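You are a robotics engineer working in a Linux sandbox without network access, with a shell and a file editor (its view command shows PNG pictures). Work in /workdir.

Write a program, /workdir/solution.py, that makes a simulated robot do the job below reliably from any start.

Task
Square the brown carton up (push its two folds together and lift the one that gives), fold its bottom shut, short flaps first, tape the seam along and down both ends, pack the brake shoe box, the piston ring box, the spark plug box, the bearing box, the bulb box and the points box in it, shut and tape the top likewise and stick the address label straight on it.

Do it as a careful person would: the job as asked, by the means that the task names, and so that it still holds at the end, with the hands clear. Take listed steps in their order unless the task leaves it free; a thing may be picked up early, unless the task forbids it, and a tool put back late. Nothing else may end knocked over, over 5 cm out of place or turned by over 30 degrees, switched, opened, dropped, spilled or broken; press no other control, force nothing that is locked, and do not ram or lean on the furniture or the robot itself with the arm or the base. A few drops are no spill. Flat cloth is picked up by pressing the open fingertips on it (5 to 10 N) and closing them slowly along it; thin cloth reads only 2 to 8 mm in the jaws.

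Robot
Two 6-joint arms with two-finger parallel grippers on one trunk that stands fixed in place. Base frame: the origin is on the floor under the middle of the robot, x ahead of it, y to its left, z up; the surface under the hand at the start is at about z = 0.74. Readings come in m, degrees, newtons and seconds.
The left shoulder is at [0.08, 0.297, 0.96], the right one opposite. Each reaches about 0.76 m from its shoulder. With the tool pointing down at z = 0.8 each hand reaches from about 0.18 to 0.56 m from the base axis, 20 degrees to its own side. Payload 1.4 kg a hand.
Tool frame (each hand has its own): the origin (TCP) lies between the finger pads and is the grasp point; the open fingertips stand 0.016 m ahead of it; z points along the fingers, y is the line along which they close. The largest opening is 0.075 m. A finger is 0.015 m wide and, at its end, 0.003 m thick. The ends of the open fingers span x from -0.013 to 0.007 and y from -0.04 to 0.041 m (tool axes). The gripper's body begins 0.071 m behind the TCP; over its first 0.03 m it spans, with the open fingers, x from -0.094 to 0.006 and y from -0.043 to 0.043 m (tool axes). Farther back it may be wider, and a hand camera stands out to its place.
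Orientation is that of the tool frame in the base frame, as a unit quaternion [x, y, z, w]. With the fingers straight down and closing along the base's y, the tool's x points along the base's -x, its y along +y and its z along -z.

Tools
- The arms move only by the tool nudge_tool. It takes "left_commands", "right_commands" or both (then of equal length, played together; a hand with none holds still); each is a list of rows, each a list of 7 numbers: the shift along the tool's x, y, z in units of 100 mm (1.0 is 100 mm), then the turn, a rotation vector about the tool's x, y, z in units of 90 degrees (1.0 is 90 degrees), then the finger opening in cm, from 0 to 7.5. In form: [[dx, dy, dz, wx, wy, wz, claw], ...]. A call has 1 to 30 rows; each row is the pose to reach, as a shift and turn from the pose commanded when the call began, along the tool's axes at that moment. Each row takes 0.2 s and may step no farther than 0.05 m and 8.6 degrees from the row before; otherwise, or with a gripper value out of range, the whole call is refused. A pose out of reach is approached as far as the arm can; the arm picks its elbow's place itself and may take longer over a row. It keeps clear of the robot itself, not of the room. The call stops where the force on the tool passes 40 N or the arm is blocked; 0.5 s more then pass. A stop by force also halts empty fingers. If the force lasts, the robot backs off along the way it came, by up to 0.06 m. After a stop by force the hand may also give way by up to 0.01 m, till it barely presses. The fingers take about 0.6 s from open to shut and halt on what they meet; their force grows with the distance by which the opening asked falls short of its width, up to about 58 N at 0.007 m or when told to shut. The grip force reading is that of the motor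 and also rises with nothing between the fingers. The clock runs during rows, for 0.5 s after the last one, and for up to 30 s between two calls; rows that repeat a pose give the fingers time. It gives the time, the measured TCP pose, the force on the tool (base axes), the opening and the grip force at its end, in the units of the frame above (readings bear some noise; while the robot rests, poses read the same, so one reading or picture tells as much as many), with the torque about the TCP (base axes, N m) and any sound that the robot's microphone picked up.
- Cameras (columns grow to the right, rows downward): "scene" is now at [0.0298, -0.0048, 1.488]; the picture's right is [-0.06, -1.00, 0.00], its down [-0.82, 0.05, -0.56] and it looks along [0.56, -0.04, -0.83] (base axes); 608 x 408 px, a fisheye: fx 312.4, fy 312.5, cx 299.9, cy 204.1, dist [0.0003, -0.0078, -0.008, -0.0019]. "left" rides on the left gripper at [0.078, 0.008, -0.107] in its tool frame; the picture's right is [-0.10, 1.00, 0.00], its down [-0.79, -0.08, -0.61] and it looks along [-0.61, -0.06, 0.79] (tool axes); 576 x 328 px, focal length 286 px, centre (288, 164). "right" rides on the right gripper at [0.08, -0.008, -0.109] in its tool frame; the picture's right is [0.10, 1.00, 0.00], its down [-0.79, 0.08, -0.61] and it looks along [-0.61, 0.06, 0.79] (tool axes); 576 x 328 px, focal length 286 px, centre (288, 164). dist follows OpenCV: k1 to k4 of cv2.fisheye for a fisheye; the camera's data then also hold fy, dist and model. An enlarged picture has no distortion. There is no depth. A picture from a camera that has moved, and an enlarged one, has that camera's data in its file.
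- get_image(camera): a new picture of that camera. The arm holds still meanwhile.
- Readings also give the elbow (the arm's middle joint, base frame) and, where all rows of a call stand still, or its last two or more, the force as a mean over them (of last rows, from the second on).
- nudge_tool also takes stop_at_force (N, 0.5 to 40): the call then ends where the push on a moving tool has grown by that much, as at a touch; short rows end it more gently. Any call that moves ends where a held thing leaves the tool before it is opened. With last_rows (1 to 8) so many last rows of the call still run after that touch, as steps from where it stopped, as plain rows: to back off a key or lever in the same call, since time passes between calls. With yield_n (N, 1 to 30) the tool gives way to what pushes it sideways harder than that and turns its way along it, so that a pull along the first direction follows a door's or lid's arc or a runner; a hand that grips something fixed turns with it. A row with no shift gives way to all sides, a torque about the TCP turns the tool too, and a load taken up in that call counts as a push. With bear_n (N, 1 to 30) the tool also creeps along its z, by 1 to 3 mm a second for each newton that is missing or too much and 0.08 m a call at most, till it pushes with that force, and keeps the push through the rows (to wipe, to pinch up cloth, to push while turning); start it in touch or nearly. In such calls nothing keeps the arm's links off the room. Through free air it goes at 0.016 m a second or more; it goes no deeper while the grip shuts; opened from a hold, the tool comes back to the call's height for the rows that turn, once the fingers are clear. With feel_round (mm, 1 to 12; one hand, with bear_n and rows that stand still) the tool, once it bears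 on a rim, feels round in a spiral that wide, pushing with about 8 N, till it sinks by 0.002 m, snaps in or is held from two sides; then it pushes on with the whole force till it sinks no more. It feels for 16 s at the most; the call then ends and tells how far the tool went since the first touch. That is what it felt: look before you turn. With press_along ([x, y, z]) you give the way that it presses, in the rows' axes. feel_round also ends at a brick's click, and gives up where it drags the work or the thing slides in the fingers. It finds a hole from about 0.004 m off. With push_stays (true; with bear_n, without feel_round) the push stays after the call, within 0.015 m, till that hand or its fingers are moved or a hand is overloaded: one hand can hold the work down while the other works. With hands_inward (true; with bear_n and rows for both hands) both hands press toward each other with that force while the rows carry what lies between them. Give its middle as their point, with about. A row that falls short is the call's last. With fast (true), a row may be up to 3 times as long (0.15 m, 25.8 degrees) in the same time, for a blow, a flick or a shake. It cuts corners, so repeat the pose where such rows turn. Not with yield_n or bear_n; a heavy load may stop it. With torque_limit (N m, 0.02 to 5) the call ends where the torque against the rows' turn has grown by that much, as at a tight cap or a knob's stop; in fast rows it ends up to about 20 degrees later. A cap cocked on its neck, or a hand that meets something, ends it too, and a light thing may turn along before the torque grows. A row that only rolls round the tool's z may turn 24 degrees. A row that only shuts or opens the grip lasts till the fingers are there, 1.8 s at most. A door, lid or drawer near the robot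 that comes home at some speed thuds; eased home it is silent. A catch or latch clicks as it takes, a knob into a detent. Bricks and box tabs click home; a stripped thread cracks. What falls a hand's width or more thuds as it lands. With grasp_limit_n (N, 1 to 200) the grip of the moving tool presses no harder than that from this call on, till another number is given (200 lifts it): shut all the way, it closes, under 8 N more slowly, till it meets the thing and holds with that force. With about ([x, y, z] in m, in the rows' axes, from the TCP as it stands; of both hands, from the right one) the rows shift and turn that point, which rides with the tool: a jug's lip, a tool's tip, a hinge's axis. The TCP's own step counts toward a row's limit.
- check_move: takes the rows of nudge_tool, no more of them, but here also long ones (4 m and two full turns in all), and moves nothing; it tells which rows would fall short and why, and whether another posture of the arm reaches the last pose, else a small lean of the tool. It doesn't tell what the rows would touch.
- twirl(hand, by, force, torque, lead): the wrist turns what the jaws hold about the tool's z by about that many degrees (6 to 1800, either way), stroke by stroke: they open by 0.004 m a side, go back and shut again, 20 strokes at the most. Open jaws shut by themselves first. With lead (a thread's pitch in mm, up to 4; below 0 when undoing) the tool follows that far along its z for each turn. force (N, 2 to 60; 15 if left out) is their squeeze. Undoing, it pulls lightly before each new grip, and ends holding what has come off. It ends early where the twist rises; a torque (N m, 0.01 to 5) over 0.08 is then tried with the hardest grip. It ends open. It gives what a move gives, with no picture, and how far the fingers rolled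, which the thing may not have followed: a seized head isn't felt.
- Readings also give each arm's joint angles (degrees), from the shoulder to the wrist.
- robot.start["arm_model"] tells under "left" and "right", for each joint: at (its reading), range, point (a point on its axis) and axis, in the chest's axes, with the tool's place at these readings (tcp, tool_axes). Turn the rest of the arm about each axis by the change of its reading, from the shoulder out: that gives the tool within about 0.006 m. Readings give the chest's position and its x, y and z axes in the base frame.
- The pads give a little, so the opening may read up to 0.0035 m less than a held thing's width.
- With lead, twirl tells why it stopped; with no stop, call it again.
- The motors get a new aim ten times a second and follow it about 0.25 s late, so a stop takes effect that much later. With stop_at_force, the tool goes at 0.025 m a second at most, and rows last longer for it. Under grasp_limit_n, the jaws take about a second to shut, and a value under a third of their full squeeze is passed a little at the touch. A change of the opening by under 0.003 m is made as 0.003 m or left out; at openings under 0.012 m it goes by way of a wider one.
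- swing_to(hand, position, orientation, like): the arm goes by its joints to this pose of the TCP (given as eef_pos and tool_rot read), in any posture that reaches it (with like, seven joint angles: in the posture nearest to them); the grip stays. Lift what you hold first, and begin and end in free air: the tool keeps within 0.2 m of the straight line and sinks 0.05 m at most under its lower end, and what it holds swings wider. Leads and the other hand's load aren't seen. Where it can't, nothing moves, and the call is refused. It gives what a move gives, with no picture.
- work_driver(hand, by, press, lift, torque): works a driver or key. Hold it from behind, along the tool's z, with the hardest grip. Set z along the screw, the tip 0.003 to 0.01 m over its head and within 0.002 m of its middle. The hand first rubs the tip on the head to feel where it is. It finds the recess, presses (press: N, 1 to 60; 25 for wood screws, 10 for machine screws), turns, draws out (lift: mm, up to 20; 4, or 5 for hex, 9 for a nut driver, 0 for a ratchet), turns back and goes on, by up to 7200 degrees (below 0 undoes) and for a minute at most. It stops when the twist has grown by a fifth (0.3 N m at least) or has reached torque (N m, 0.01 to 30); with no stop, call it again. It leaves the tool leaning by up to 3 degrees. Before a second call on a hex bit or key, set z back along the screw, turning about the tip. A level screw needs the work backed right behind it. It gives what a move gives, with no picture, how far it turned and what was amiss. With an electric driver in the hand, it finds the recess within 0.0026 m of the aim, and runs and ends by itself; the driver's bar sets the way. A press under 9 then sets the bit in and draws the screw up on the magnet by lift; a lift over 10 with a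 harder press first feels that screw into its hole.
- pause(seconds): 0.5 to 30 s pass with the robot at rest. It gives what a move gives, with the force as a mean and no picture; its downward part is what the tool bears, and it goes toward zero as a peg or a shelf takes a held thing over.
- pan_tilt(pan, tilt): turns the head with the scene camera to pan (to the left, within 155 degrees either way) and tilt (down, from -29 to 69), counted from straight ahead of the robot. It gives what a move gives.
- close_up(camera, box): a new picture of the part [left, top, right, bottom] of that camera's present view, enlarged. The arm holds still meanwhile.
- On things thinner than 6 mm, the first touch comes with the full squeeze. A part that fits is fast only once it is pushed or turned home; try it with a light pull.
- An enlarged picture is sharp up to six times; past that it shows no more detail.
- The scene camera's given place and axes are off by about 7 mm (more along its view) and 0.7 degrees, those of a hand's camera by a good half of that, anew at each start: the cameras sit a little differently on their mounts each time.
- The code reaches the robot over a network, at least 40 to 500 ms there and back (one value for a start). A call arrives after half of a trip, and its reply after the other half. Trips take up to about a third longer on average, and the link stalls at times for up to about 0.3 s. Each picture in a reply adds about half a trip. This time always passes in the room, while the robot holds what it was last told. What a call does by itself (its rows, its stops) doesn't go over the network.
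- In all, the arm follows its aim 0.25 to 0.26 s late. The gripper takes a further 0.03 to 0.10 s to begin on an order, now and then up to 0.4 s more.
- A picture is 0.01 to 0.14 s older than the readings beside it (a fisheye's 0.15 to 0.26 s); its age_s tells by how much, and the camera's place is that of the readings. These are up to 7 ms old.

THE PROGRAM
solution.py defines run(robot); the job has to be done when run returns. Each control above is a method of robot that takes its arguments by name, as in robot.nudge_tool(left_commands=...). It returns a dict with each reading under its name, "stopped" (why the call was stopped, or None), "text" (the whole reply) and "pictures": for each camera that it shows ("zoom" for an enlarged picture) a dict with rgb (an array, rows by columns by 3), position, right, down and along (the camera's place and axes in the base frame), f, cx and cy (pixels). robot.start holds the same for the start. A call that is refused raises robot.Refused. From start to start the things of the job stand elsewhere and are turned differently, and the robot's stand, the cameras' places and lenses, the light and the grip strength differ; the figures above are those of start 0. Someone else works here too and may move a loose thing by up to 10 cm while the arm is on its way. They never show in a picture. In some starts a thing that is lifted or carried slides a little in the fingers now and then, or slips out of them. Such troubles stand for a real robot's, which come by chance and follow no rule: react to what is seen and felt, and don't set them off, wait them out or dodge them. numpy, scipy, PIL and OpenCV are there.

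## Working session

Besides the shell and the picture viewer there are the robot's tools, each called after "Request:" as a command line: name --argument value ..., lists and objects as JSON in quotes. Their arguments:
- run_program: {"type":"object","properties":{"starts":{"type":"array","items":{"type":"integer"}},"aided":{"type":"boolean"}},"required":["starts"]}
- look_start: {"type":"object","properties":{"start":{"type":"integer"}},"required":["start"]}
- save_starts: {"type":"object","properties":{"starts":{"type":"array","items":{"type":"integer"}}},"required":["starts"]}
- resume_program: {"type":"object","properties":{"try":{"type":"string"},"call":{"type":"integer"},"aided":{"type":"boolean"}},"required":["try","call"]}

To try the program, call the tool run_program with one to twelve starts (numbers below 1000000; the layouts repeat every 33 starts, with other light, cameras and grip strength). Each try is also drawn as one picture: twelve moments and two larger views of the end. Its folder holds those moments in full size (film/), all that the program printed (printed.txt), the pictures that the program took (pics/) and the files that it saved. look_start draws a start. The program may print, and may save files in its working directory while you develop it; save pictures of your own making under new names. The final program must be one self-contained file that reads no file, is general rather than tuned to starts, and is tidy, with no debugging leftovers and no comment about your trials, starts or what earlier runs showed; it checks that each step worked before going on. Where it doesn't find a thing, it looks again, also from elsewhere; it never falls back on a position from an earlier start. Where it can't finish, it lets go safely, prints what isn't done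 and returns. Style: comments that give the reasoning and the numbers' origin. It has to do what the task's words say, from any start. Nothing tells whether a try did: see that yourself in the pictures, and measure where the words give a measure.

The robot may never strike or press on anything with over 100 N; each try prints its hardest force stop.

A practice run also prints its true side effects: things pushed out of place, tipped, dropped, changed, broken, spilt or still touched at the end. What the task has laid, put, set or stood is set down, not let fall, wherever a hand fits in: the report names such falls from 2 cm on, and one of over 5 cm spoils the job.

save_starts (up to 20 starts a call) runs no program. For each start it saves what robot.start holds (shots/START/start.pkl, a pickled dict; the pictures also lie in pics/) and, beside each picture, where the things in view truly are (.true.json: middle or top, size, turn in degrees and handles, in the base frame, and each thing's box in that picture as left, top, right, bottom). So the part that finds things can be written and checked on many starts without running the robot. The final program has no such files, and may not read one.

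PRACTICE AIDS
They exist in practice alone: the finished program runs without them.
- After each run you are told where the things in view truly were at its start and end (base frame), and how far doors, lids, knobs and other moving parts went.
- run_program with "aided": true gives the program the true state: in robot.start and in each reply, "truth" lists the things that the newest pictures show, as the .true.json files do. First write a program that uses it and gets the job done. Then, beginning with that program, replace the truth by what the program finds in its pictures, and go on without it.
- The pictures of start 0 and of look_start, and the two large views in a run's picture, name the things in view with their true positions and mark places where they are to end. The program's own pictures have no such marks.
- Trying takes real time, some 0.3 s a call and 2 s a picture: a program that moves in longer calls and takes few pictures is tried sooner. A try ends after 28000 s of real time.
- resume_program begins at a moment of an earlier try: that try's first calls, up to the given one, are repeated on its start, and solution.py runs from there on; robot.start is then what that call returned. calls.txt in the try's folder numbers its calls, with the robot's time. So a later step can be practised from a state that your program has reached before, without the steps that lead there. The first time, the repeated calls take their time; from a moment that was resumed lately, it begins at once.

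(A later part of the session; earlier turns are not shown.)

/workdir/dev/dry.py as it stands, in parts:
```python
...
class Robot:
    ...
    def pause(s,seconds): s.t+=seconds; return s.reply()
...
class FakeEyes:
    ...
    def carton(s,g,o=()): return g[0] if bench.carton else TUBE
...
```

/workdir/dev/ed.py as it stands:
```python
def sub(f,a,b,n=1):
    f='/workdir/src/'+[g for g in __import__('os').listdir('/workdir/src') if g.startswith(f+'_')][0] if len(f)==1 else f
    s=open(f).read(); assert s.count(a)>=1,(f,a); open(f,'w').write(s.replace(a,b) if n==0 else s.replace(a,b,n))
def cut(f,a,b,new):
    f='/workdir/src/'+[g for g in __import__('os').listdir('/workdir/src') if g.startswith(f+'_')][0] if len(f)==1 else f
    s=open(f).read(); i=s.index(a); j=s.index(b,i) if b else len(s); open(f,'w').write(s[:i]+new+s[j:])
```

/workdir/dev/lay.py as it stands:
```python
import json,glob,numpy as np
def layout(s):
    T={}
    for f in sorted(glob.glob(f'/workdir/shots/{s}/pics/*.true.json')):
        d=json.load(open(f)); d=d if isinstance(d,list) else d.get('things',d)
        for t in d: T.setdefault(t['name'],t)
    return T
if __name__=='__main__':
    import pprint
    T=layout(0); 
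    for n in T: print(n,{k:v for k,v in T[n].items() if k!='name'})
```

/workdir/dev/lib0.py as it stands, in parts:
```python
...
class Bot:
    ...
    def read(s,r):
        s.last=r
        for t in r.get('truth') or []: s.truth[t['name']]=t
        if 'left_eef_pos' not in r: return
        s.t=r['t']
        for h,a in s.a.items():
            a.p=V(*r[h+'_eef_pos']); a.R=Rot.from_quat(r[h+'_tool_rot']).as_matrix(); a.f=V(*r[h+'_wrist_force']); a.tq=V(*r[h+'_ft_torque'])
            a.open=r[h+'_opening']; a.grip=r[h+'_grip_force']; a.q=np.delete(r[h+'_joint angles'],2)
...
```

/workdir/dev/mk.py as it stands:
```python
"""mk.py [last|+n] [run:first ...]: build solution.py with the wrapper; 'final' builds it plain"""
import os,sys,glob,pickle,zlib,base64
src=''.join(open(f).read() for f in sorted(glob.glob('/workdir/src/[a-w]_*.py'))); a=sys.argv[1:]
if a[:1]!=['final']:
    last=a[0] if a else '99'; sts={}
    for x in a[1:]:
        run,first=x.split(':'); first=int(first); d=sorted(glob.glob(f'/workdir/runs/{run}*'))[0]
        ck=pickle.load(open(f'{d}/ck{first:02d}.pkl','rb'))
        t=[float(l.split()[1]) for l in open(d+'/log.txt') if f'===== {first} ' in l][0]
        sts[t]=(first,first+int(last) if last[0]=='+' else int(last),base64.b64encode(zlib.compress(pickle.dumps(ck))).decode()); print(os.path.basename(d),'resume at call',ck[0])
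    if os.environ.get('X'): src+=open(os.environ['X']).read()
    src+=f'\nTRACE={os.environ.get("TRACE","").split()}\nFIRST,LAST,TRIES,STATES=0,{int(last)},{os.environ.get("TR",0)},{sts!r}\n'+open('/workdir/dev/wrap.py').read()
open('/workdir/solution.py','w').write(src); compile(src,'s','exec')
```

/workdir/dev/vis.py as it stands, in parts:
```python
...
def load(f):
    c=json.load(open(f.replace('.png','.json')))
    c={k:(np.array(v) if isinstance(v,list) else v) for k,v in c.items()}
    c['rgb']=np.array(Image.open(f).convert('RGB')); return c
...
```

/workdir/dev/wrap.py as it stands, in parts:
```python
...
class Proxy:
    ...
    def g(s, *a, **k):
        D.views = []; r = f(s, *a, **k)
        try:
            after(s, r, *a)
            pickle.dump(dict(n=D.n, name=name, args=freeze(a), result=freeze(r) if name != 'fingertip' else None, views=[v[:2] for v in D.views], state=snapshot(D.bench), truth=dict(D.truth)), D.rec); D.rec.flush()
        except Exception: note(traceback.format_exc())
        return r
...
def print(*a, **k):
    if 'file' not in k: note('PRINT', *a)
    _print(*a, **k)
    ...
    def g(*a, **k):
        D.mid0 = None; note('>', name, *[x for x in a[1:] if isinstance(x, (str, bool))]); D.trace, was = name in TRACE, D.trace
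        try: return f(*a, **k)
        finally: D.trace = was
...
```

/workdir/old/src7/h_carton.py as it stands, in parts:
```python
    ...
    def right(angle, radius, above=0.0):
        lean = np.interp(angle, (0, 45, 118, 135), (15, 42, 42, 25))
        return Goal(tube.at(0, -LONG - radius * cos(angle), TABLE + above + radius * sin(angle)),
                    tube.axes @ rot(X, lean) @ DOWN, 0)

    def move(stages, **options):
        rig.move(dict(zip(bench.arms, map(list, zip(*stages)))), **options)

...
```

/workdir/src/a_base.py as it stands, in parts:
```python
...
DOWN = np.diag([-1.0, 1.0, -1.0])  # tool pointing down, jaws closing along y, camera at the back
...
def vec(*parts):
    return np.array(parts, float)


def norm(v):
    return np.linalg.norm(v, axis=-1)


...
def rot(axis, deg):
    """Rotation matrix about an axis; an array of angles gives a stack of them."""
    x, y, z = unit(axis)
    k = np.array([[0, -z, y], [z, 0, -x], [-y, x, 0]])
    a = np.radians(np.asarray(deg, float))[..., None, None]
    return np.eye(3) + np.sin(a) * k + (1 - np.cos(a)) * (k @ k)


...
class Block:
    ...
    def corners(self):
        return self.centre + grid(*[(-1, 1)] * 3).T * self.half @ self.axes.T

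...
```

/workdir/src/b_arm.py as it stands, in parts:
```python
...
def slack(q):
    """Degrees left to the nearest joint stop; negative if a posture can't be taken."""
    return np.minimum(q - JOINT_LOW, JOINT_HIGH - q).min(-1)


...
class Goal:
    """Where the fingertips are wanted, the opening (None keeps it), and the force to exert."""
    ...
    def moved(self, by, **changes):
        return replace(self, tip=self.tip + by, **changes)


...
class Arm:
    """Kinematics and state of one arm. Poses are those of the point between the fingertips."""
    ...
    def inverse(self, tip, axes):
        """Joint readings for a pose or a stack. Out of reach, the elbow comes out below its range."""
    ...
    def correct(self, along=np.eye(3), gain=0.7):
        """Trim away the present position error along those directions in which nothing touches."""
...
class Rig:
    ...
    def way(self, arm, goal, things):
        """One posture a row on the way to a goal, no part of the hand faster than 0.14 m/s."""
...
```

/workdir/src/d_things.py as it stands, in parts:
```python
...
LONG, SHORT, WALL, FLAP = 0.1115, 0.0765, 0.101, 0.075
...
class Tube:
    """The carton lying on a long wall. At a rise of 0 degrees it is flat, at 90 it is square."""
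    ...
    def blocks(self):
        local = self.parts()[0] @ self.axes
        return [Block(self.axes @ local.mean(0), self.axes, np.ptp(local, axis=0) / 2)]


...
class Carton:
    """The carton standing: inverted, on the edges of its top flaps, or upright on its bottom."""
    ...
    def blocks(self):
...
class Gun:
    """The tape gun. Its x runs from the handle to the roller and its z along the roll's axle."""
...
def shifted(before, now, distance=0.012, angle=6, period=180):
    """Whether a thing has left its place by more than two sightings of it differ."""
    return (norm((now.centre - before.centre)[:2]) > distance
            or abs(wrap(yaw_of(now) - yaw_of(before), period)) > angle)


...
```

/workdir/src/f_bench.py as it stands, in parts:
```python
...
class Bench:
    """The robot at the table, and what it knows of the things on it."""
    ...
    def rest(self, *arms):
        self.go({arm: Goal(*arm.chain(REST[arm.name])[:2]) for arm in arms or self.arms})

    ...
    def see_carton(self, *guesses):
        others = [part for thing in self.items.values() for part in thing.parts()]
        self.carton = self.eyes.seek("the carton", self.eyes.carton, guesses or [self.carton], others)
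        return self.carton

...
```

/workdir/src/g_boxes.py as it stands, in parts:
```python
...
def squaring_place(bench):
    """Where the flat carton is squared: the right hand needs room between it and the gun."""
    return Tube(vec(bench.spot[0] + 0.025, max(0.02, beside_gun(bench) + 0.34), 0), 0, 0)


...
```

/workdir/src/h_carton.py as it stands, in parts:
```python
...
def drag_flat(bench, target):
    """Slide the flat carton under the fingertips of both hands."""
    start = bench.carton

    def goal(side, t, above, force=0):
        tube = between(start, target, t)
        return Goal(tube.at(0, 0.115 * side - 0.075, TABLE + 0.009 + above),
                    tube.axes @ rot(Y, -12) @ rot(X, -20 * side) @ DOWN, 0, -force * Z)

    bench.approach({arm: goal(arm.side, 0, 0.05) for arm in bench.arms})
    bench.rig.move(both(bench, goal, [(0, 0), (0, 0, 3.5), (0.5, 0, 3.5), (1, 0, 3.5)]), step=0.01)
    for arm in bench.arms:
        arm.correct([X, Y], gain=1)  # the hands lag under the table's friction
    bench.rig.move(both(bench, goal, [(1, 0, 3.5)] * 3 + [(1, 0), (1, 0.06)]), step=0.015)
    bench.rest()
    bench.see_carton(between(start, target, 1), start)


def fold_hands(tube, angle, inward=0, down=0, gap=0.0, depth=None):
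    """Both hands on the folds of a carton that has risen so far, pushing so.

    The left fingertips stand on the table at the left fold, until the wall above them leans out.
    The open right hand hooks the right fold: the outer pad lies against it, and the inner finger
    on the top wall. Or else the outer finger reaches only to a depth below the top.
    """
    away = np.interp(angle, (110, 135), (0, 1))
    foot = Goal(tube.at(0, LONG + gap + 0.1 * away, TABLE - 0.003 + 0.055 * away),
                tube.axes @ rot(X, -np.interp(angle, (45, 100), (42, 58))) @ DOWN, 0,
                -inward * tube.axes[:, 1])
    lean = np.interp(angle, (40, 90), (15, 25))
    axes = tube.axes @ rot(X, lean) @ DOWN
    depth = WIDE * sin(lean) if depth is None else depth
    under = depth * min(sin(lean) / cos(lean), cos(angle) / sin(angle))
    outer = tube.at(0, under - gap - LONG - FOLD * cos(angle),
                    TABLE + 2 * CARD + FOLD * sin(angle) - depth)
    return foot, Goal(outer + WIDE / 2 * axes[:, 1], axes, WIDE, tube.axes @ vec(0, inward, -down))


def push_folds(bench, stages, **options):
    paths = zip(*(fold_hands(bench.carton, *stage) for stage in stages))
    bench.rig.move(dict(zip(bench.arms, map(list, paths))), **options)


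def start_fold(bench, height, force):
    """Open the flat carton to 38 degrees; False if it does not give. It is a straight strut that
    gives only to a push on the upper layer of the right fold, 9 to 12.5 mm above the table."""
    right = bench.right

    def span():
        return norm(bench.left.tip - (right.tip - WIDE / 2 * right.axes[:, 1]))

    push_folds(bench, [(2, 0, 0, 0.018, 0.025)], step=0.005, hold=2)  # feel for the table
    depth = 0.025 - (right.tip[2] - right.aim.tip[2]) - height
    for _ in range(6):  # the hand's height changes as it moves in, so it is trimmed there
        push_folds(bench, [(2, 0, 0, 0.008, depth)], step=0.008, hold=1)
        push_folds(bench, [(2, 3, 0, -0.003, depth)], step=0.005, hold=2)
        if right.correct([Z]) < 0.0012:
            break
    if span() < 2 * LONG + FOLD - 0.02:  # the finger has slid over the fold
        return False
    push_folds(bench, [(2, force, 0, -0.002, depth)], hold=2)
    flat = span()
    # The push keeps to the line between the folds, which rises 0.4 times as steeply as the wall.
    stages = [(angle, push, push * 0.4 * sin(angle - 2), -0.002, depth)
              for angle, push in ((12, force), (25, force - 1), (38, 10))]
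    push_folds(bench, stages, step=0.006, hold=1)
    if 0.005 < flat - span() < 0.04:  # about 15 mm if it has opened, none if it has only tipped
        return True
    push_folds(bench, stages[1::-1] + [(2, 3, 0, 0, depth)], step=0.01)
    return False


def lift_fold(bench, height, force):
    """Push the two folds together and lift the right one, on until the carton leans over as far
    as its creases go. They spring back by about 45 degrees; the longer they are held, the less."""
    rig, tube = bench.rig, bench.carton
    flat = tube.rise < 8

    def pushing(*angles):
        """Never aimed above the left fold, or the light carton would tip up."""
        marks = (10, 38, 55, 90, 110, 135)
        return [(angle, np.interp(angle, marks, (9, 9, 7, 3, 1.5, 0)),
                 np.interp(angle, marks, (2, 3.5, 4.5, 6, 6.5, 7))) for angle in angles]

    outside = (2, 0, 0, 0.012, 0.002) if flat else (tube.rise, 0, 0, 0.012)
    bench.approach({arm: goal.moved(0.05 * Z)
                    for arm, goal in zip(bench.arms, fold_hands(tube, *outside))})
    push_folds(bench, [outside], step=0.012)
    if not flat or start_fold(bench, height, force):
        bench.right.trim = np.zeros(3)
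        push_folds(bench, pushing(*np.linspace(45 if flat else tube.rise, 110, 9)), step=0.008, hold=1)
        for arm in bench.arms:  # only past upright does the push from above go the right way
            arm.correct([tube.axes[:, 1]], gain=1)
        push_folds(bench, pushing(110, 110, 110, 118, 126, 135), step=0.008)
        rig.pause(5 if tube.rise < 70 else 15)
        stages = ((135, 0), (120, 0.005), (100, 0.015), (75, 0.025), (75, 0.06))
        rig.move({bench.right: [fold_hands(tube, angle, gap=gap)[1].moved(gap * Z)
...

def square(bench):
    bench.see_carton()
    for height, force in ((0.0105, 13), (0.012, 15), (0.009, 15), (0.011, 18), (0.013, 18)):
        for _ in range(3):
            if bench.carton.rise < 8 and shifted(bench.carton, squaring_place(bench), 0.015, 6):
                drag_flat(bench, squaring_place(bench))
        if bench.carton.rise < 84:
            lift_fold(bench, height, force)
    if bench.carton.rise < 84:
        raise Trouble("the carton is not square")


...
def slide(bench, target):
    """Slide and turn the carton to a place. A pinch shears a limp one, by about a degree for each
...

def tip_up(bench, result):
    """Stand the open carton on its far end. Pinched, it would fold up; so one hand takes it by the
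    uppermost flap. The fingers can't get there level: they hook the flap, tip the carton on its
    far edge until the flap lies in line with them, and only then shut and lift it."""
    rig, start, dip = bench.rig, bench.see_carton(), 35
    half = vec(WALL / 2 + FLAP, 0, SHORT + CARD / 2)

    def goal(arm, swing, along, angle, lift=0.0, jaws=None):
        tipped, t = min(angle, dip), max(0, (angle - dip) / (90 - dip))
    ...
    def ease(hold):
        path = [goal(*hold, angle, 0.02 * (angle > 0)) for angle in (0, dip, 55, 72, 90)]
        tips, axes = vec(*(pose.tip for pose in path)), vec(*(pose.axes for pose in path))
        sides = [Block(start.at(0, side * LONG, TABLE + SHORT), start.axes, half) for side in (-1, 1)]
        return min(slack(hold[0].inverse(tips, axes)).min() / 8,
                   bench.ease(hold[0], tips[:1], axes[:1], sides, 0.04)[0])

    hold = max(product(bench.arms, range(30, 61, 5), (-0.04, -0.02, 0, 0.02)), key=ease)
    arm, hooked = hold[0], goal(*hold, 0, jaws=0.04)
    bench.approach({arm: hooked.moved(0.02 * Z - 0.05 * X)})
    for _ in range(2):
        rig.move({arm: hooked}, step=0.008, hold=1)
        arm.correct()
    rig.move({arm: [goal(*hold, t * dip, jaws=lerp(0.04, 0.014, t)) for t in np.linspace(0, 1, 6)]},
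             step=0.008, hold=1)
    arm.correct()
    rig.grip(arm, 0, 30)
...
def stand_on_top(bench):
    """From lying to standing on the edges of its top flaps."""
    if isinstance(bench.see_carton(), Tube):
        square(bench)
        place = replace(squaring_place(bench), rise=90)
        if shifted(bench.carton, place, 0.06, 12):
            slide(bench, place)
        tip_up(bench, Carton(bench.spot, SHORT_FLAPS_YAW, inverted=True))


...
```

```bash
cd /workdir; for r in 35 38 40 43 45; do awk '/===== 2/{f=1} /===== 3/{exit} f' runs/090_start$r/log.txt | grep " carton \|>" | sed 's/  */ /g; s/\[ /[/g; s/ \]/]/g; s/0\.\([0-9]\)/.\1/g; s/carton Tube//; s/ T\[.*\] / /' | cut -d' ' -f3- | tr '\n' ';' | cut -c1-420; echo; done; T=1 W=150 dev/l 090_start37 95 175 | grep "carton\|>\|PRINT\|===" | cut -c1-120; grep mount runs/090_start37/log.txt | cut -c250-500
```

```text
===== 2 squaring the carton real 202; [.473 -.02 1.75 3.5] y3 t0 ;> drag_flat; [.473 -.02 1.75 3.5] y3 t0 ; [.477 .043 3. 2.5] y3 t0 ;> lift_fold; [.476 .043 2.75 3.] y3 t0 ;> start_fold; [.482 -.029 1.75 89.] y1 t0 rw=91;

===== 2 squaring the carton real 183; [.478 .027 -21.5 4.5] y-21 t0 ;> drag_flat; [.48 .029 -21.75 4.] y-21 t0 ; [.434 .064 2.5 5.] y3 t0 ;> lift_fold; [.435 .065 2.5 4.5] y3 t0 ;> start_fold; [.438 .002 3.5 87.5] y4 t0 rw=87;

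===== 2 squaring the carton real 181; [.493 -.003 -2.25 2.] y-2 t0 ;> drag_flat; [.493 -.004 -2.25 2.] y-2 t0 ; [.472 .068 4. 2.] y4 t0 ;> lift_fold; [.472 .067 3.75 1.5] y4 t0 ;> start_fold; [.477 .001 8.25 89.] y8 t0 rw=92;

===== 2 squaring the carton real 223; [.466 .082 -9.5 1.] y-9 t0 ;> drag_flat; [.467 .084 -9.5 .5] y-9 t0 ; [.438 .149 -2.5 0.] y-2 t0 ;> lift_fold; [.438 .149 -2.75 0.] y-2 t0 ;> start_fold; [.429 .071 -1. 88.] y-1 t0 rw=92;

===== 2 squaring the carton real 289; [.5 .085 -2.25 3.5] y-20 t0 ;> drag_flat; [.5 .085 -2.25 3.] y-20 t0 ; [.437 .133 -2.25 3.] y-3 t0 ;> lift_fold; [.437 .133 -2.75 3.5] y-3 t0 ;> start_fold; [.436 .064 0. 88.] y-1 t0 rw=90;

 98 147.8 carton Tube [0.486 0.199 -5. 5.] T[0.487 0.205 0.742] y-5 t0 
 98 147.8 > lift_fold
103 155.8 carton Tube [0.486 0.199 -5.5 4.5] T[0.487 0.205 0.742] y-5 t0 
104 157.8 > start_fold
115 198.4 carton Tube [0.505 0.283 -8.5 8.5] T[0.506 0.286 0.742] y-10 t0 
115 198.4 > lift_fold
121 208.3 carton Tube [0.506 0.285 -8.5 6.5] T[0.506 0.286 0.742] y-10 t0
129 247.3 carton Tube [0.522 0.343 -5. 88.] T[0.514 0.344 0.754] y-5 t6
129 247.3 ===== 3 standing it on its top real 246
130 247.3 carton Tube [0.522 0.343 -5.25 88.] T[0.514 0.344 0.754] y-5 t6
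131 247.3 carton Tube [0.523 0.343 -5. 88.] T[0.514 0.344 0.754] y-5 t6
132 247.3 carton Tube [0.523 0.343 -5. 88.] T[0.514 0.344 0.754] y-5 t6
132 247.3 > slide_stroke
137 258.5 carton Tube [0.521 0.343 -6. 88.] T[0.514 0.344 0.754] y-5 t6
142 276.6 carton Tube [0.473 0.092 5. 59.5] T[0.474 0.094 0.742] y3 t0
142 276.6 > slide_stroke
142 276.6 PRINT the carton stands where the hands can't take it; trying again
145 280.8 ===== 3 standing it on its top real 276
146 280.8 carton Tube [0.473 0.092 4.75 59.] T[0.474 0.094 0.742] y3 t0
147 280.8 carton Tube [0.474 0.092 5. 59.] T[0.474 0.094 0.742] y3 t0
147 280.8 > lift_fold
153 290.4 carton Tube [0.473 0.092 4.5 59.] T[0.474 0.094 0.742] y3 t0
160 318.0 carton Tube [0.472 0.068 4.5 88.] T[0.473 0.071 0.742] y3 t0
160 318.0 > tumble
161 318.0 carton Tube [0.472 0.068 4.5 88.] T[0.473 0.071 0.742] y3 t0
164 324.5 carton Tube [0.472 0.067 4.5 88.5] T[0.473 0.071 0.742] y3 t0
174 347.2 carton Tube [0.442 0.097 14.75 65.] T[0.443 0.099 0.742] y14 t0
174 347.2 PRINT the carton has not turned over; trying again
)] 0.3480000000000002 -0.45599999999999974 [0.453 0.03  0.   ] [(array([0.882, 0.082]), array([0.1  , 0.222])), (array([0.5  , 0.722]), array([0.072, 0.026])), (array([0.65 , 0.718]), array([0.046, 0.018]))]
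```

```bash
cd /workdir; T=1 W=190 dev/l 090_start43 152 166 | sed 's/0\.\([0-9]\)/.\1/g; s/ o7[0-9.]*//'; echo; T=1 W=190 dev/l 090_start37 103 141 | sed 's/0\.\([0-9]\)/.\1/g; s/ o7[0-9.]*//'
```

```text
152 276.1 l [.443 .273 .787] e[0 0 0] r1 r [.43 -.086 .813] e[2 0 2] r1 | T[.435 .153 .742] y-2 t0 
153 277.3 l [.443 .273 .787] e[0 0 0] r1 r [.427 -.087 .809] e[-1 -1 -1] r1 | T[.435 .153 .742] y-2 t0 
154 277.3 carton Tube [.438 .149 -2.75 0.] T[.435 .153 .742] y-2 t0 
155 279.6 l [.445 .272 .74] e[2 0 3] r1 r [.428 -.086 .764] e[0 1 3] r1 | T[.435 .153 .742] y-2 t0 
155 279.6 > start_fold
156 281.8 l [.445 .274 .739] e[2 -4 2] r1 r [.428 -.086 .752] e[1 0 14] r1 | T[.435 .153 .742] y-2 t0 
157 283.7 l [.446 .271 .74] e[3 3 3] r1 r [.422 -.087 .755] e[-6 -4 -8] r1 | T[.435 .153 .742] y-2 t0 
158 285.5 l [.445 .262 .74] e[3 4 3] r1 F3 r [.426 -.069 .762] e[-3 2 0] r1 F3 | T[.435 .15 .742] y-2 t0 
159 287.5 l [.444 .257 .741] e[2 -1 4] r1 F13 r [.426 -.067 .764] e[-2 6 1] r1 F13 | T[.434 .149 .742] y-2 t0 
160 291.9 l [.443 .255 .74] e[0 -3 3] r1 F10 r [.425 -.047 .84] e[-4 -5 -10] r1 F10 | T[.433 .145 .742] y-2 t0 
161 298.3 l [.442 .258 .74] e[-1 -2 3] r1 F2 r [.44 .138 .903] e[4 27 31] r7 F7 | T[.434 .146 .744] y-2 t1 
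162 303.1 l [.443 .356 .782] e[-5 -5 -10] r5 r [.442 .125 .873] e[4 -20 35] r1 F7 | T[.429 .09 .742] y-1 t0 
164 314.2 r [.431 -.027 .933] e[0 -8 -5] r1 | T[.429 .066 .742] y-1 t0 
166 319.1 carton Tube [.429 .071 -1. 88.] T[.429 .066 .742] y-1 t0
166 319.1 ===== 3 standing it on its top real 282

103 155.8 carton Tube [.486 .199 -5.5 4.5] T[.487 .205 .742] y-5 t0 
104 157.8 l [.495 .321 .741] e[-1 -1 4] r1 r [.468 -.034 .763] e[3 2 3] r1 | T[.487 .205 .742] y-5 t0 
104 157.8 > start_fold
105 159.9 l [.507 .328 .742] e[10 0 5] r3 r [.467 -.034 .753] e[2 2 15] r1 | T[.487 .205 .742] y-5 t0 
106 161.6 l [.501 .318 .742] e[5 0 5] r1 r [.463 -.034 .755] e[-2 -2 -8] r0 | T[.487 .205 .742] y-5 t0 
107 163.3 l [.499 .314 .742] e[4 7 5] r2 F3 r [.467 -.016 .763] e[0 5 0] r1 F3 | T[.488 .204 .742] y-6 t0 
108 165.2 l [.499 .308 .742] e[4 1 5] r2 F13 r [.466 -.014 .765] e[0 9 1] r1 F13 | T[.488 .202 .742] y-6 t0 
109 169.5 l [.496 .305 .742] e[1 -3 5] r2 F10 r [.466 .015 .855] e[-3 6 5] r1 F10 | T[.486 .197 .742] y-6 t0 
110 176.2 l [.517 .348 .742] e[22 38 5] r15 F2 r [.459 .047 .823] e[-24 -114 -49] r17 F7 | T[.495 .24 .742] y-12 t0 
111 181.6 l [.513 .433 .779] e[9 24 -13] r25 r [.466 .11 .762] e[-19 -85 -76] r14 F7 | T[.499 .324 .758] y-10 t8 
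113 193.5 r [.471 .046 .93] e[0 14 -8] r4 | T[.506 .286 .742] y-10 t0 
115 198.4 carton Tube [.505 .283 -8.5 8.5] T[.506 .286 .742] y-10 t0 
115 198.4 > lift_fold
117 204.9 l [.523 .406 .786] e[0 0 -1] r17 r [.469 .053 .803] e[-2 -3 -7] r1 | T[.506 .286 .742] y-10 t0
118 206.0 l [.523 .406 .787] e[0 0 0] r17 r [.473 .058 .816] e[2 2 5] r1 | T[.506 .286 .742] y-10 t0
119 207.1 l [.523 .406 .787] e[0 0 0] r17 r [.467 .055 .798] e[-4 -2 -13] r1 | T[.506 .286 .742] y-10 t0
120 208.3 l [.523 .406 .787] e[0 0 0] r17 r [.47 .057 .809] e[0 0 -2] r0 | T[.506 .286 .742] y-10 t0
121 208.3 carton Tube [.506 .285 -8.5 6.5] T[.506 .286 .742] y-10 t0
122 21.7 l [.522 .405 .744] e[0 -1 7] r16 r [.475 .061 .775] e[4 4 15] r1 | T[.506 .286 .742] y-10 t0
124 223.8 l [.534 .421 .744] e[13 27 7] r28 F2 r [.493 .182 .872] e[-6 -64 0] r16 F7 | T[.512 .309 .742] y-12 t0
125 23.4 l [.525 .48 .771] e[-10 -12 -21] r35 r [.516 .284 .848] e[12 4 11] r38 F7 | T[.514 .334 .76] y-5 t10
127 242.3 r [.48 .13 .927] e[1 12 -11] r13 | T[.514 .344 .754] y-5 t6
129 247.3 carton Tube [.522 .343 -5. 88.] T[.514 .344 .754] y-5 t6
129 247.3 ===== 3 standing it on its top real 246
130 247.3 carton Tube [.522 .343 -5.25 88.] T[.514 .344 .754] y-5 t6
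131 247.3 carton Tube [.523 .343 -5. 88.] T[.514 .344 .754] y-5 t6
132 247.3 carton Tube [.523 .343 -5. 88.] T[.514 .344 .754] y-5 t6
132 247.3 > slide_stroke
135 257.4 l [.536 .485 .819] e[1 1 2] r1 r [.514 .203 .822] e[3 0 6] r1 | T[.514 .344 .754] y-5 t6
136 258.5 l [.535 .485 .817] e[0 0 0] r1 r [.51 .203 .815] e[0 0 -1] r1 | T[.514 .344 .754] y-5 t6
137 258.5 carton Tube [.521 .343 -6. 88.] T[.514 .344 .754] y-5 t6
139 269.6 ! heard: thud, thud
139 269.6 l [.463 .157 .812] e[-10 -20 -4] r5 F5 r [.463 -.045 .8] e[-10 11 -17] r1 F5 | T[.468 .086 .76] y5 t10
140 271.9 l [.475 .204 .807] e[2 -2 -9] r1 r [.468 -.083 .807] e[-5 3 -9] r1 | T[.474 .094 .742] y3 t0
```

```bash
cd /workdir; awk '$1>=108 && $1<=129' runs/090_start37/log.txt | grep -o "^ *[0-9]* \|T\[.*" | paste - - | cut -c1-90 | head -8; ls runs/090_start37/film; grep -n " 1[0-9][0-9]\.[0-9]" runs/090_start37/calls.txt | sed -n '40,50p' | cut -c1-100
```

```text
108 	T[0.488 0.202 0.742] y-6 t0 
109 	T[0.486 0.197 0.742] y-6 t0 
110 	T[0.495 0.24  0.742] y-12 t0 
111 	T[0.499 0.324 0.758] y-10 t8 
113 	T[0.506 0.286 0.742] y-10 t0 
115 	T[0.506 0.286 0.742] y-10 t0 
115 	117 
T[0.506 0.286 0.742] y-10 t0 rw=8	118 
00_0s.png
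01_17s.png
02_43s.png
03_70s.png
04_99s.png
05_128s.png
06_153s.png
07_198s.png
08_255s.png
09_318s.png
10_399s.png
11_495s.png
108:108 165.2 s nudge_tool
109:109 169.5 s nudge_tool
110:110 176.2 s nudge_tool
111:111 181.6 s nudge_tool
112:112 187.2 s pause
113:113 193.5 s nudge_tool
114:114 198.4 s nudge_tool
115:115 198.6 s close_up
```

View /workdir/runs/090_start37/film.png

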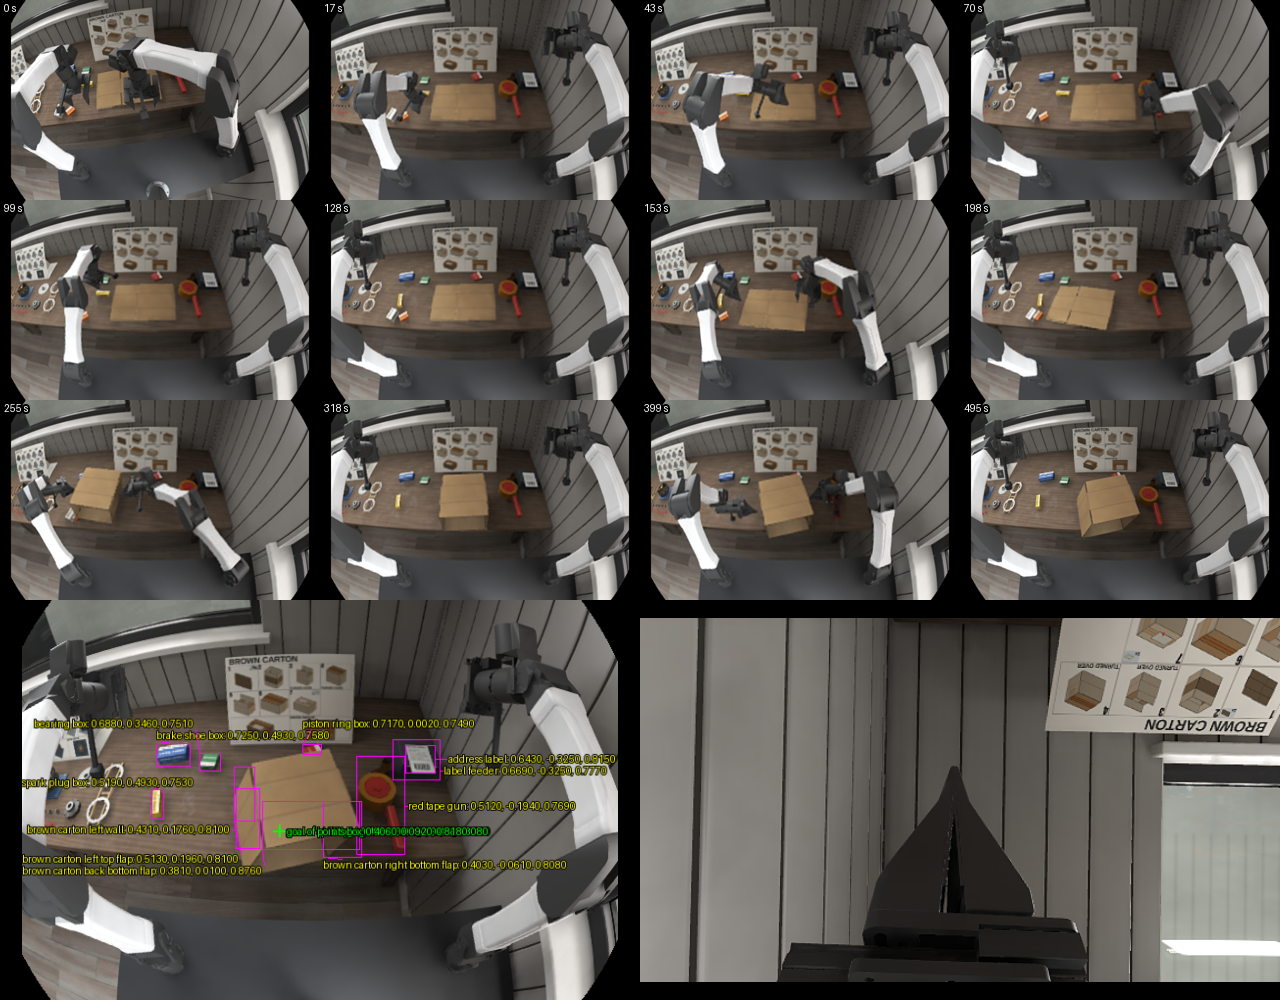

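```bash
cd /workdir/dev; cat > s_.py <<'E'
exec(open('base.py').read())
from lay import layout
ST=json.load(open('stands.json'))
R=Arm('right');L=Arm('left'); P=[]
for st in range(33):
    T=layout(st); E,Wy=ST[str(st)]
    t=T.get('red tape gun',dict(centre=[E+.212,Wy+.225],yaw=5)); G=Gun(vec(*t['centre'][:2],Gun.HEIGHT),rot(Z,t['yaw']))
    bg=max(b.corners()[:,1].max() for b in G.blocks())
    P.append((round(np.clip(.41,E+.105,E+.19)+.025,2).item(),round(max(.02,bg+.34),2).item() if bg>-.32 else .02,st))
print([p for p in sorted(P) if p[1]>.12 or p[0]>.45])
for x,y in ((.49,.22),(.45,.23),(.42,.24),(.40,.02),(.49,.04)):
    t=Tube(vec(x,y,0),0,0); o=[]
    for tilt in (0,10,15,20,25):
        r=[fold_hands(t,a)[1] for a in (2,38,70,90,110,135)]
        o.append([round(f(slack(R.inverse(g.tip,rot(Y,-tilt)@g.axes)) for g in r)) for f in (min,)][0])
    o2=[]
    for tilt in (0,10,20,30):
        r=[fold_hands(t,a)[0] for a in (2,38,70,90,110,135)]+[fold_hands(t,2,gap=.012)[0].moved(.05*Z)]
        o2.append([round(slack(L.inverse(g.tip,rot(Z,tilt)@g.axes))) for g in (r[0],r[4],r[5],r[6])])
    print(x,y,o,o2)
E
python s_.py
```

```text
[(0.41, 0.15, 8), (0.41, 0.15, 24), (0.41, 0.2, 22), (0.41, 0.22, 15), (0.44, 0.15, 9), (0.44, 0.15, 10), (0.44, 0.15, 14), (0.44, 0.15, 25), (0.44, 0.15, 31), (0.44, 0.2, 21), (0.47, 0.05, 7), (0.47, 0.1, 2), (0.47, 0.15, 17), (0.47, 0.21, 4)]
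0.49 0.22 [-152, -108, -86, -66, -46] [[12, -33, -101, 2], [28, 13, -71, 19], [43, 28, -15, 34], [45, 28, 22, 44]]
0.45 0.23 [-117, -77, -58, -39, -21] [[20, -2, -84, 11], [33, 18, -42, 24], [44, 29, -1, 37], [44, 28, 21, 44]]
0.42 0.24 [-97, -60, -42, -25, -1] [[24, 3, -62, 15], [35, 20, -22, 26], [44, 30, 0, 38], [44, 28, 19, 44]]
0.4 0.02 [33, 46, 51, 45, 39] [[44, 28, 30, 44], [46, 30, 28, 46], [49, 34, 28, 48], [41, 35, 31, 41]]
0.49 0.04 [-11, 32, 42, 50, 57] [[44, 28, 9, 36], [45, 29, 28, 45], [48, 32, 28, 47], [52, 38, 31, 51]]
```

```bash
cd /workdir/dev && python - <<'E'
exec(open('/workdir/dev/ed.py').read())
sub('h','''                tube.axes @ rot(X, -np.interp(angle, (45, 100), (42, 58))) @ DOWN, 0,
                -inward * tube.axes[:, 1])
    lean = np.interp(angle, (40, 90), (15, 25))
    axes = tube.axes @ rot(X, lean) @ DOWN
''','''                tube.axes @ rot(Z, 20 * away) @ rot(X, -np.interp(angle, (45, 100), (42, 58))) @ DOWN,
                0, -inward * tube.axes[:, 1])
    lean = np.interp(angle, (40, 90), (15, 25))
    axes = tube.axes @ rot(Y, -np.interp(angle, (40, 120), (0, 18))) @ rot(X, lean) @ DOWN
''')
cut('h','def push_folds','def start_fold','''def push_folds(bench, stages, shift=0, **options):
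    """Take the hands through stages of fold_hands, shifting the carton on the way."""
    tube = bench.carton
    tubes = [replace(tube, centre=tube.centre + t * shift) for t in np.linspace(0, 1, len(stages))]
    paths = zip(*(fold_hands(tube, *stage) for tube, stage in zip(tubes, stages)))
    bench.rig.move(dict(zip(bench.arms, map(list, paths))), **options)
    bench.carton = tubes[-1]


''')
cut('h','    if not flat or start_fold(bench, height, force):','def square','''    if gives := not flat or start_fold(bench, height, force):
        right.trim = np.zeros(3)
        # Risen, it needs less room; so it is moved to where the right arm can follow it.
        place = np.minimum(squaring_place(bench).centre, bench.spot + vec(1, 0.07, 0))
        push_folds(bench, pushing(*np.linspace(45 if flat else tube.rise, 110, 9)),
                   place - tube.centre, step=0.008, hold=1)
        gives = norm(right.tip - right.aim.tip) < 0.07
    if gives:
        for arm in bench.arms:  # only past upright does the push from above go the right way
            arm.correct([tube.axes[:, 1]], gain=1)
        push_folds(bench, pushing(110, 110, 110, 118, 126, 135), step=0.008)
        rig.pause(5 if tube.rise < 70 else 15)
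        stages = ((135, 0), (120, 0.005), (100, 0.015), (75, 0.025), (75, 0.06))
        rig.move({right: [fold_hands(bench.carton, angle, gap=gap)[1].moved(gap * Z)
                          for angle, gap in stages]}, step=0.012)
        # Its foot slides out to the right while it leans over.
        bench.carton = replace(tube, centre=bench.carton.centre - 0.07 * Y, rise=88)
    else:
        rig.move({arm: Goal(arm.tip + 0.05 * Z, arm.aim.axes) for arm in bench.arms}, step=0.012)
    bench.rest()
    bench.see_carton(bench.carton, tube)


''')
sub('h','''    rig, tube = bench.rig, bench.carton
    flat = tube.rise < 8
''','''    rig, right, tube = bench.rig, bench.right, bench.carton
    flat = tube.rise < 8
''')
sub('h','if bench.carton.rise < 8 and shifted','if bench.carton.rise < 14 and shifted')
sub('h','''        place = replace(squaring_place(bench), rise=90)
        if shifted(bench.carton, place, 0.06, 12):
            slide(bench, place)
''','''        place = replace(bench.carton, centre=bench.spot + vec(0.015, 0.01, 0), yaw=0)
        if shifted(bench.carton, place, 0.14, 20) or abs(bench.carton.centre - place.centre)[0] > 0.05:
            slide(bench, place)
            square(bench)
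''')
E
N=4 Q=1 python dry.py 2 4 7 10 15 17 21 22 23 | grep -v "making room" | cut -c1-200; python - <<'E'
exec(open('base.py').read())
import inspect
H=WALL/2+FLAP
class B: pass
src=open('/workdir/src/h_carton.py').read(); i=src.index('def tip_up'); j=src.index('    arm, hooked =')
exec(src[i:j].replace('bench.see_carton()','bench.carton')+'    return hold[0].name[0],hold[1],int(hold[2]*100),round(ease(hold)*8)')
class Rb:
    start=dict(text='',left_eef_pos=vec(.48,.42,1.12),right_eef_pos=vec(.5,-.3,1.12),left_tool_rot=[0,1,0,0],right_tool_rot=[0,1,0,0],left_opening=0,right_opening=0)
b=Bench(Rb())
for sx in (.383,.41,.453):
  for dx in (-.035,.025,.065):
    o=[]
    for y,yw in ((-.1,0),(-.04,8),(.03,-8),(.03,18),(.18,0)):
        b.carton=Tube(vec(sx+dx,y,0),yw,90); o.append('%s%d/%d:%d'%tip_up(b,Carton(vec(sx,.03,0),10,True)))
    print(sx,dx,*o)
E
```

```text
== start 2 0.343 -0.533
   standing it on its top  {'lean': (3, 'left', [0.53, 0.02, 1.03], 'miss 0')}
== start 4 0.343 -0.433
   standing it on its top  {'lean': (3, 'left', [0.53, 0.02, 1.03], 'miss 0')}
== start 7 0.343 -0.583
== start 10 0.293 -0.483
== start 15 0.193 -0.433
== start 17 0.343 -0.483
   standing it on its top  {'lean': (3, 'left', [0.53, 0.02, 1.03], 'miss 0')}
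== start 21 0.293 -0.433
== start 22 0.193 -0.433
== start 23 0.243 -0.633
0.383 -0.035 l45/-2:33 l40/-4:28 r50/2:20 l40/-4:25 r60/0:29
0.383 0.025 l45/0:36 l45/-2:33 r55/2:25 l40/-2:31 r60/0:30
0.383 0.065 l50/0:37 l45/-2:33 r55/0:25 l45/-2:31 r60/0:30
0.41 -0.035 l45/-2:33 l45/-2:32 r60/2:19 l40/0:26 r60/0:22
0.41 0.025 l50/0:36 l45/-2:33 r60/0:21 l45/-2:30 r60/0:22
0.41 0.065 l50/0:40 l45/-2:33 l40/-4:24 l45/-2:33 r60/0:22
0.453 -0.035 l50/0:32 l50/-2:29 l50/-4:11 l50/-2:24 l60/2:5
0.453 0.025 l55/0:38 l50/0:32 l50/-2:20 l50/-2:29 l60/0:13
0.453 0.065 l55/0:39 l55/0:38 l60/0:28 l50/0:32 l60/0:22
```

```bash
cd /workdir/dev && python mk.py && df -h /workdir | tail -1
```

```text
/dev/vda        252G  2.2G   79G   3% /
```

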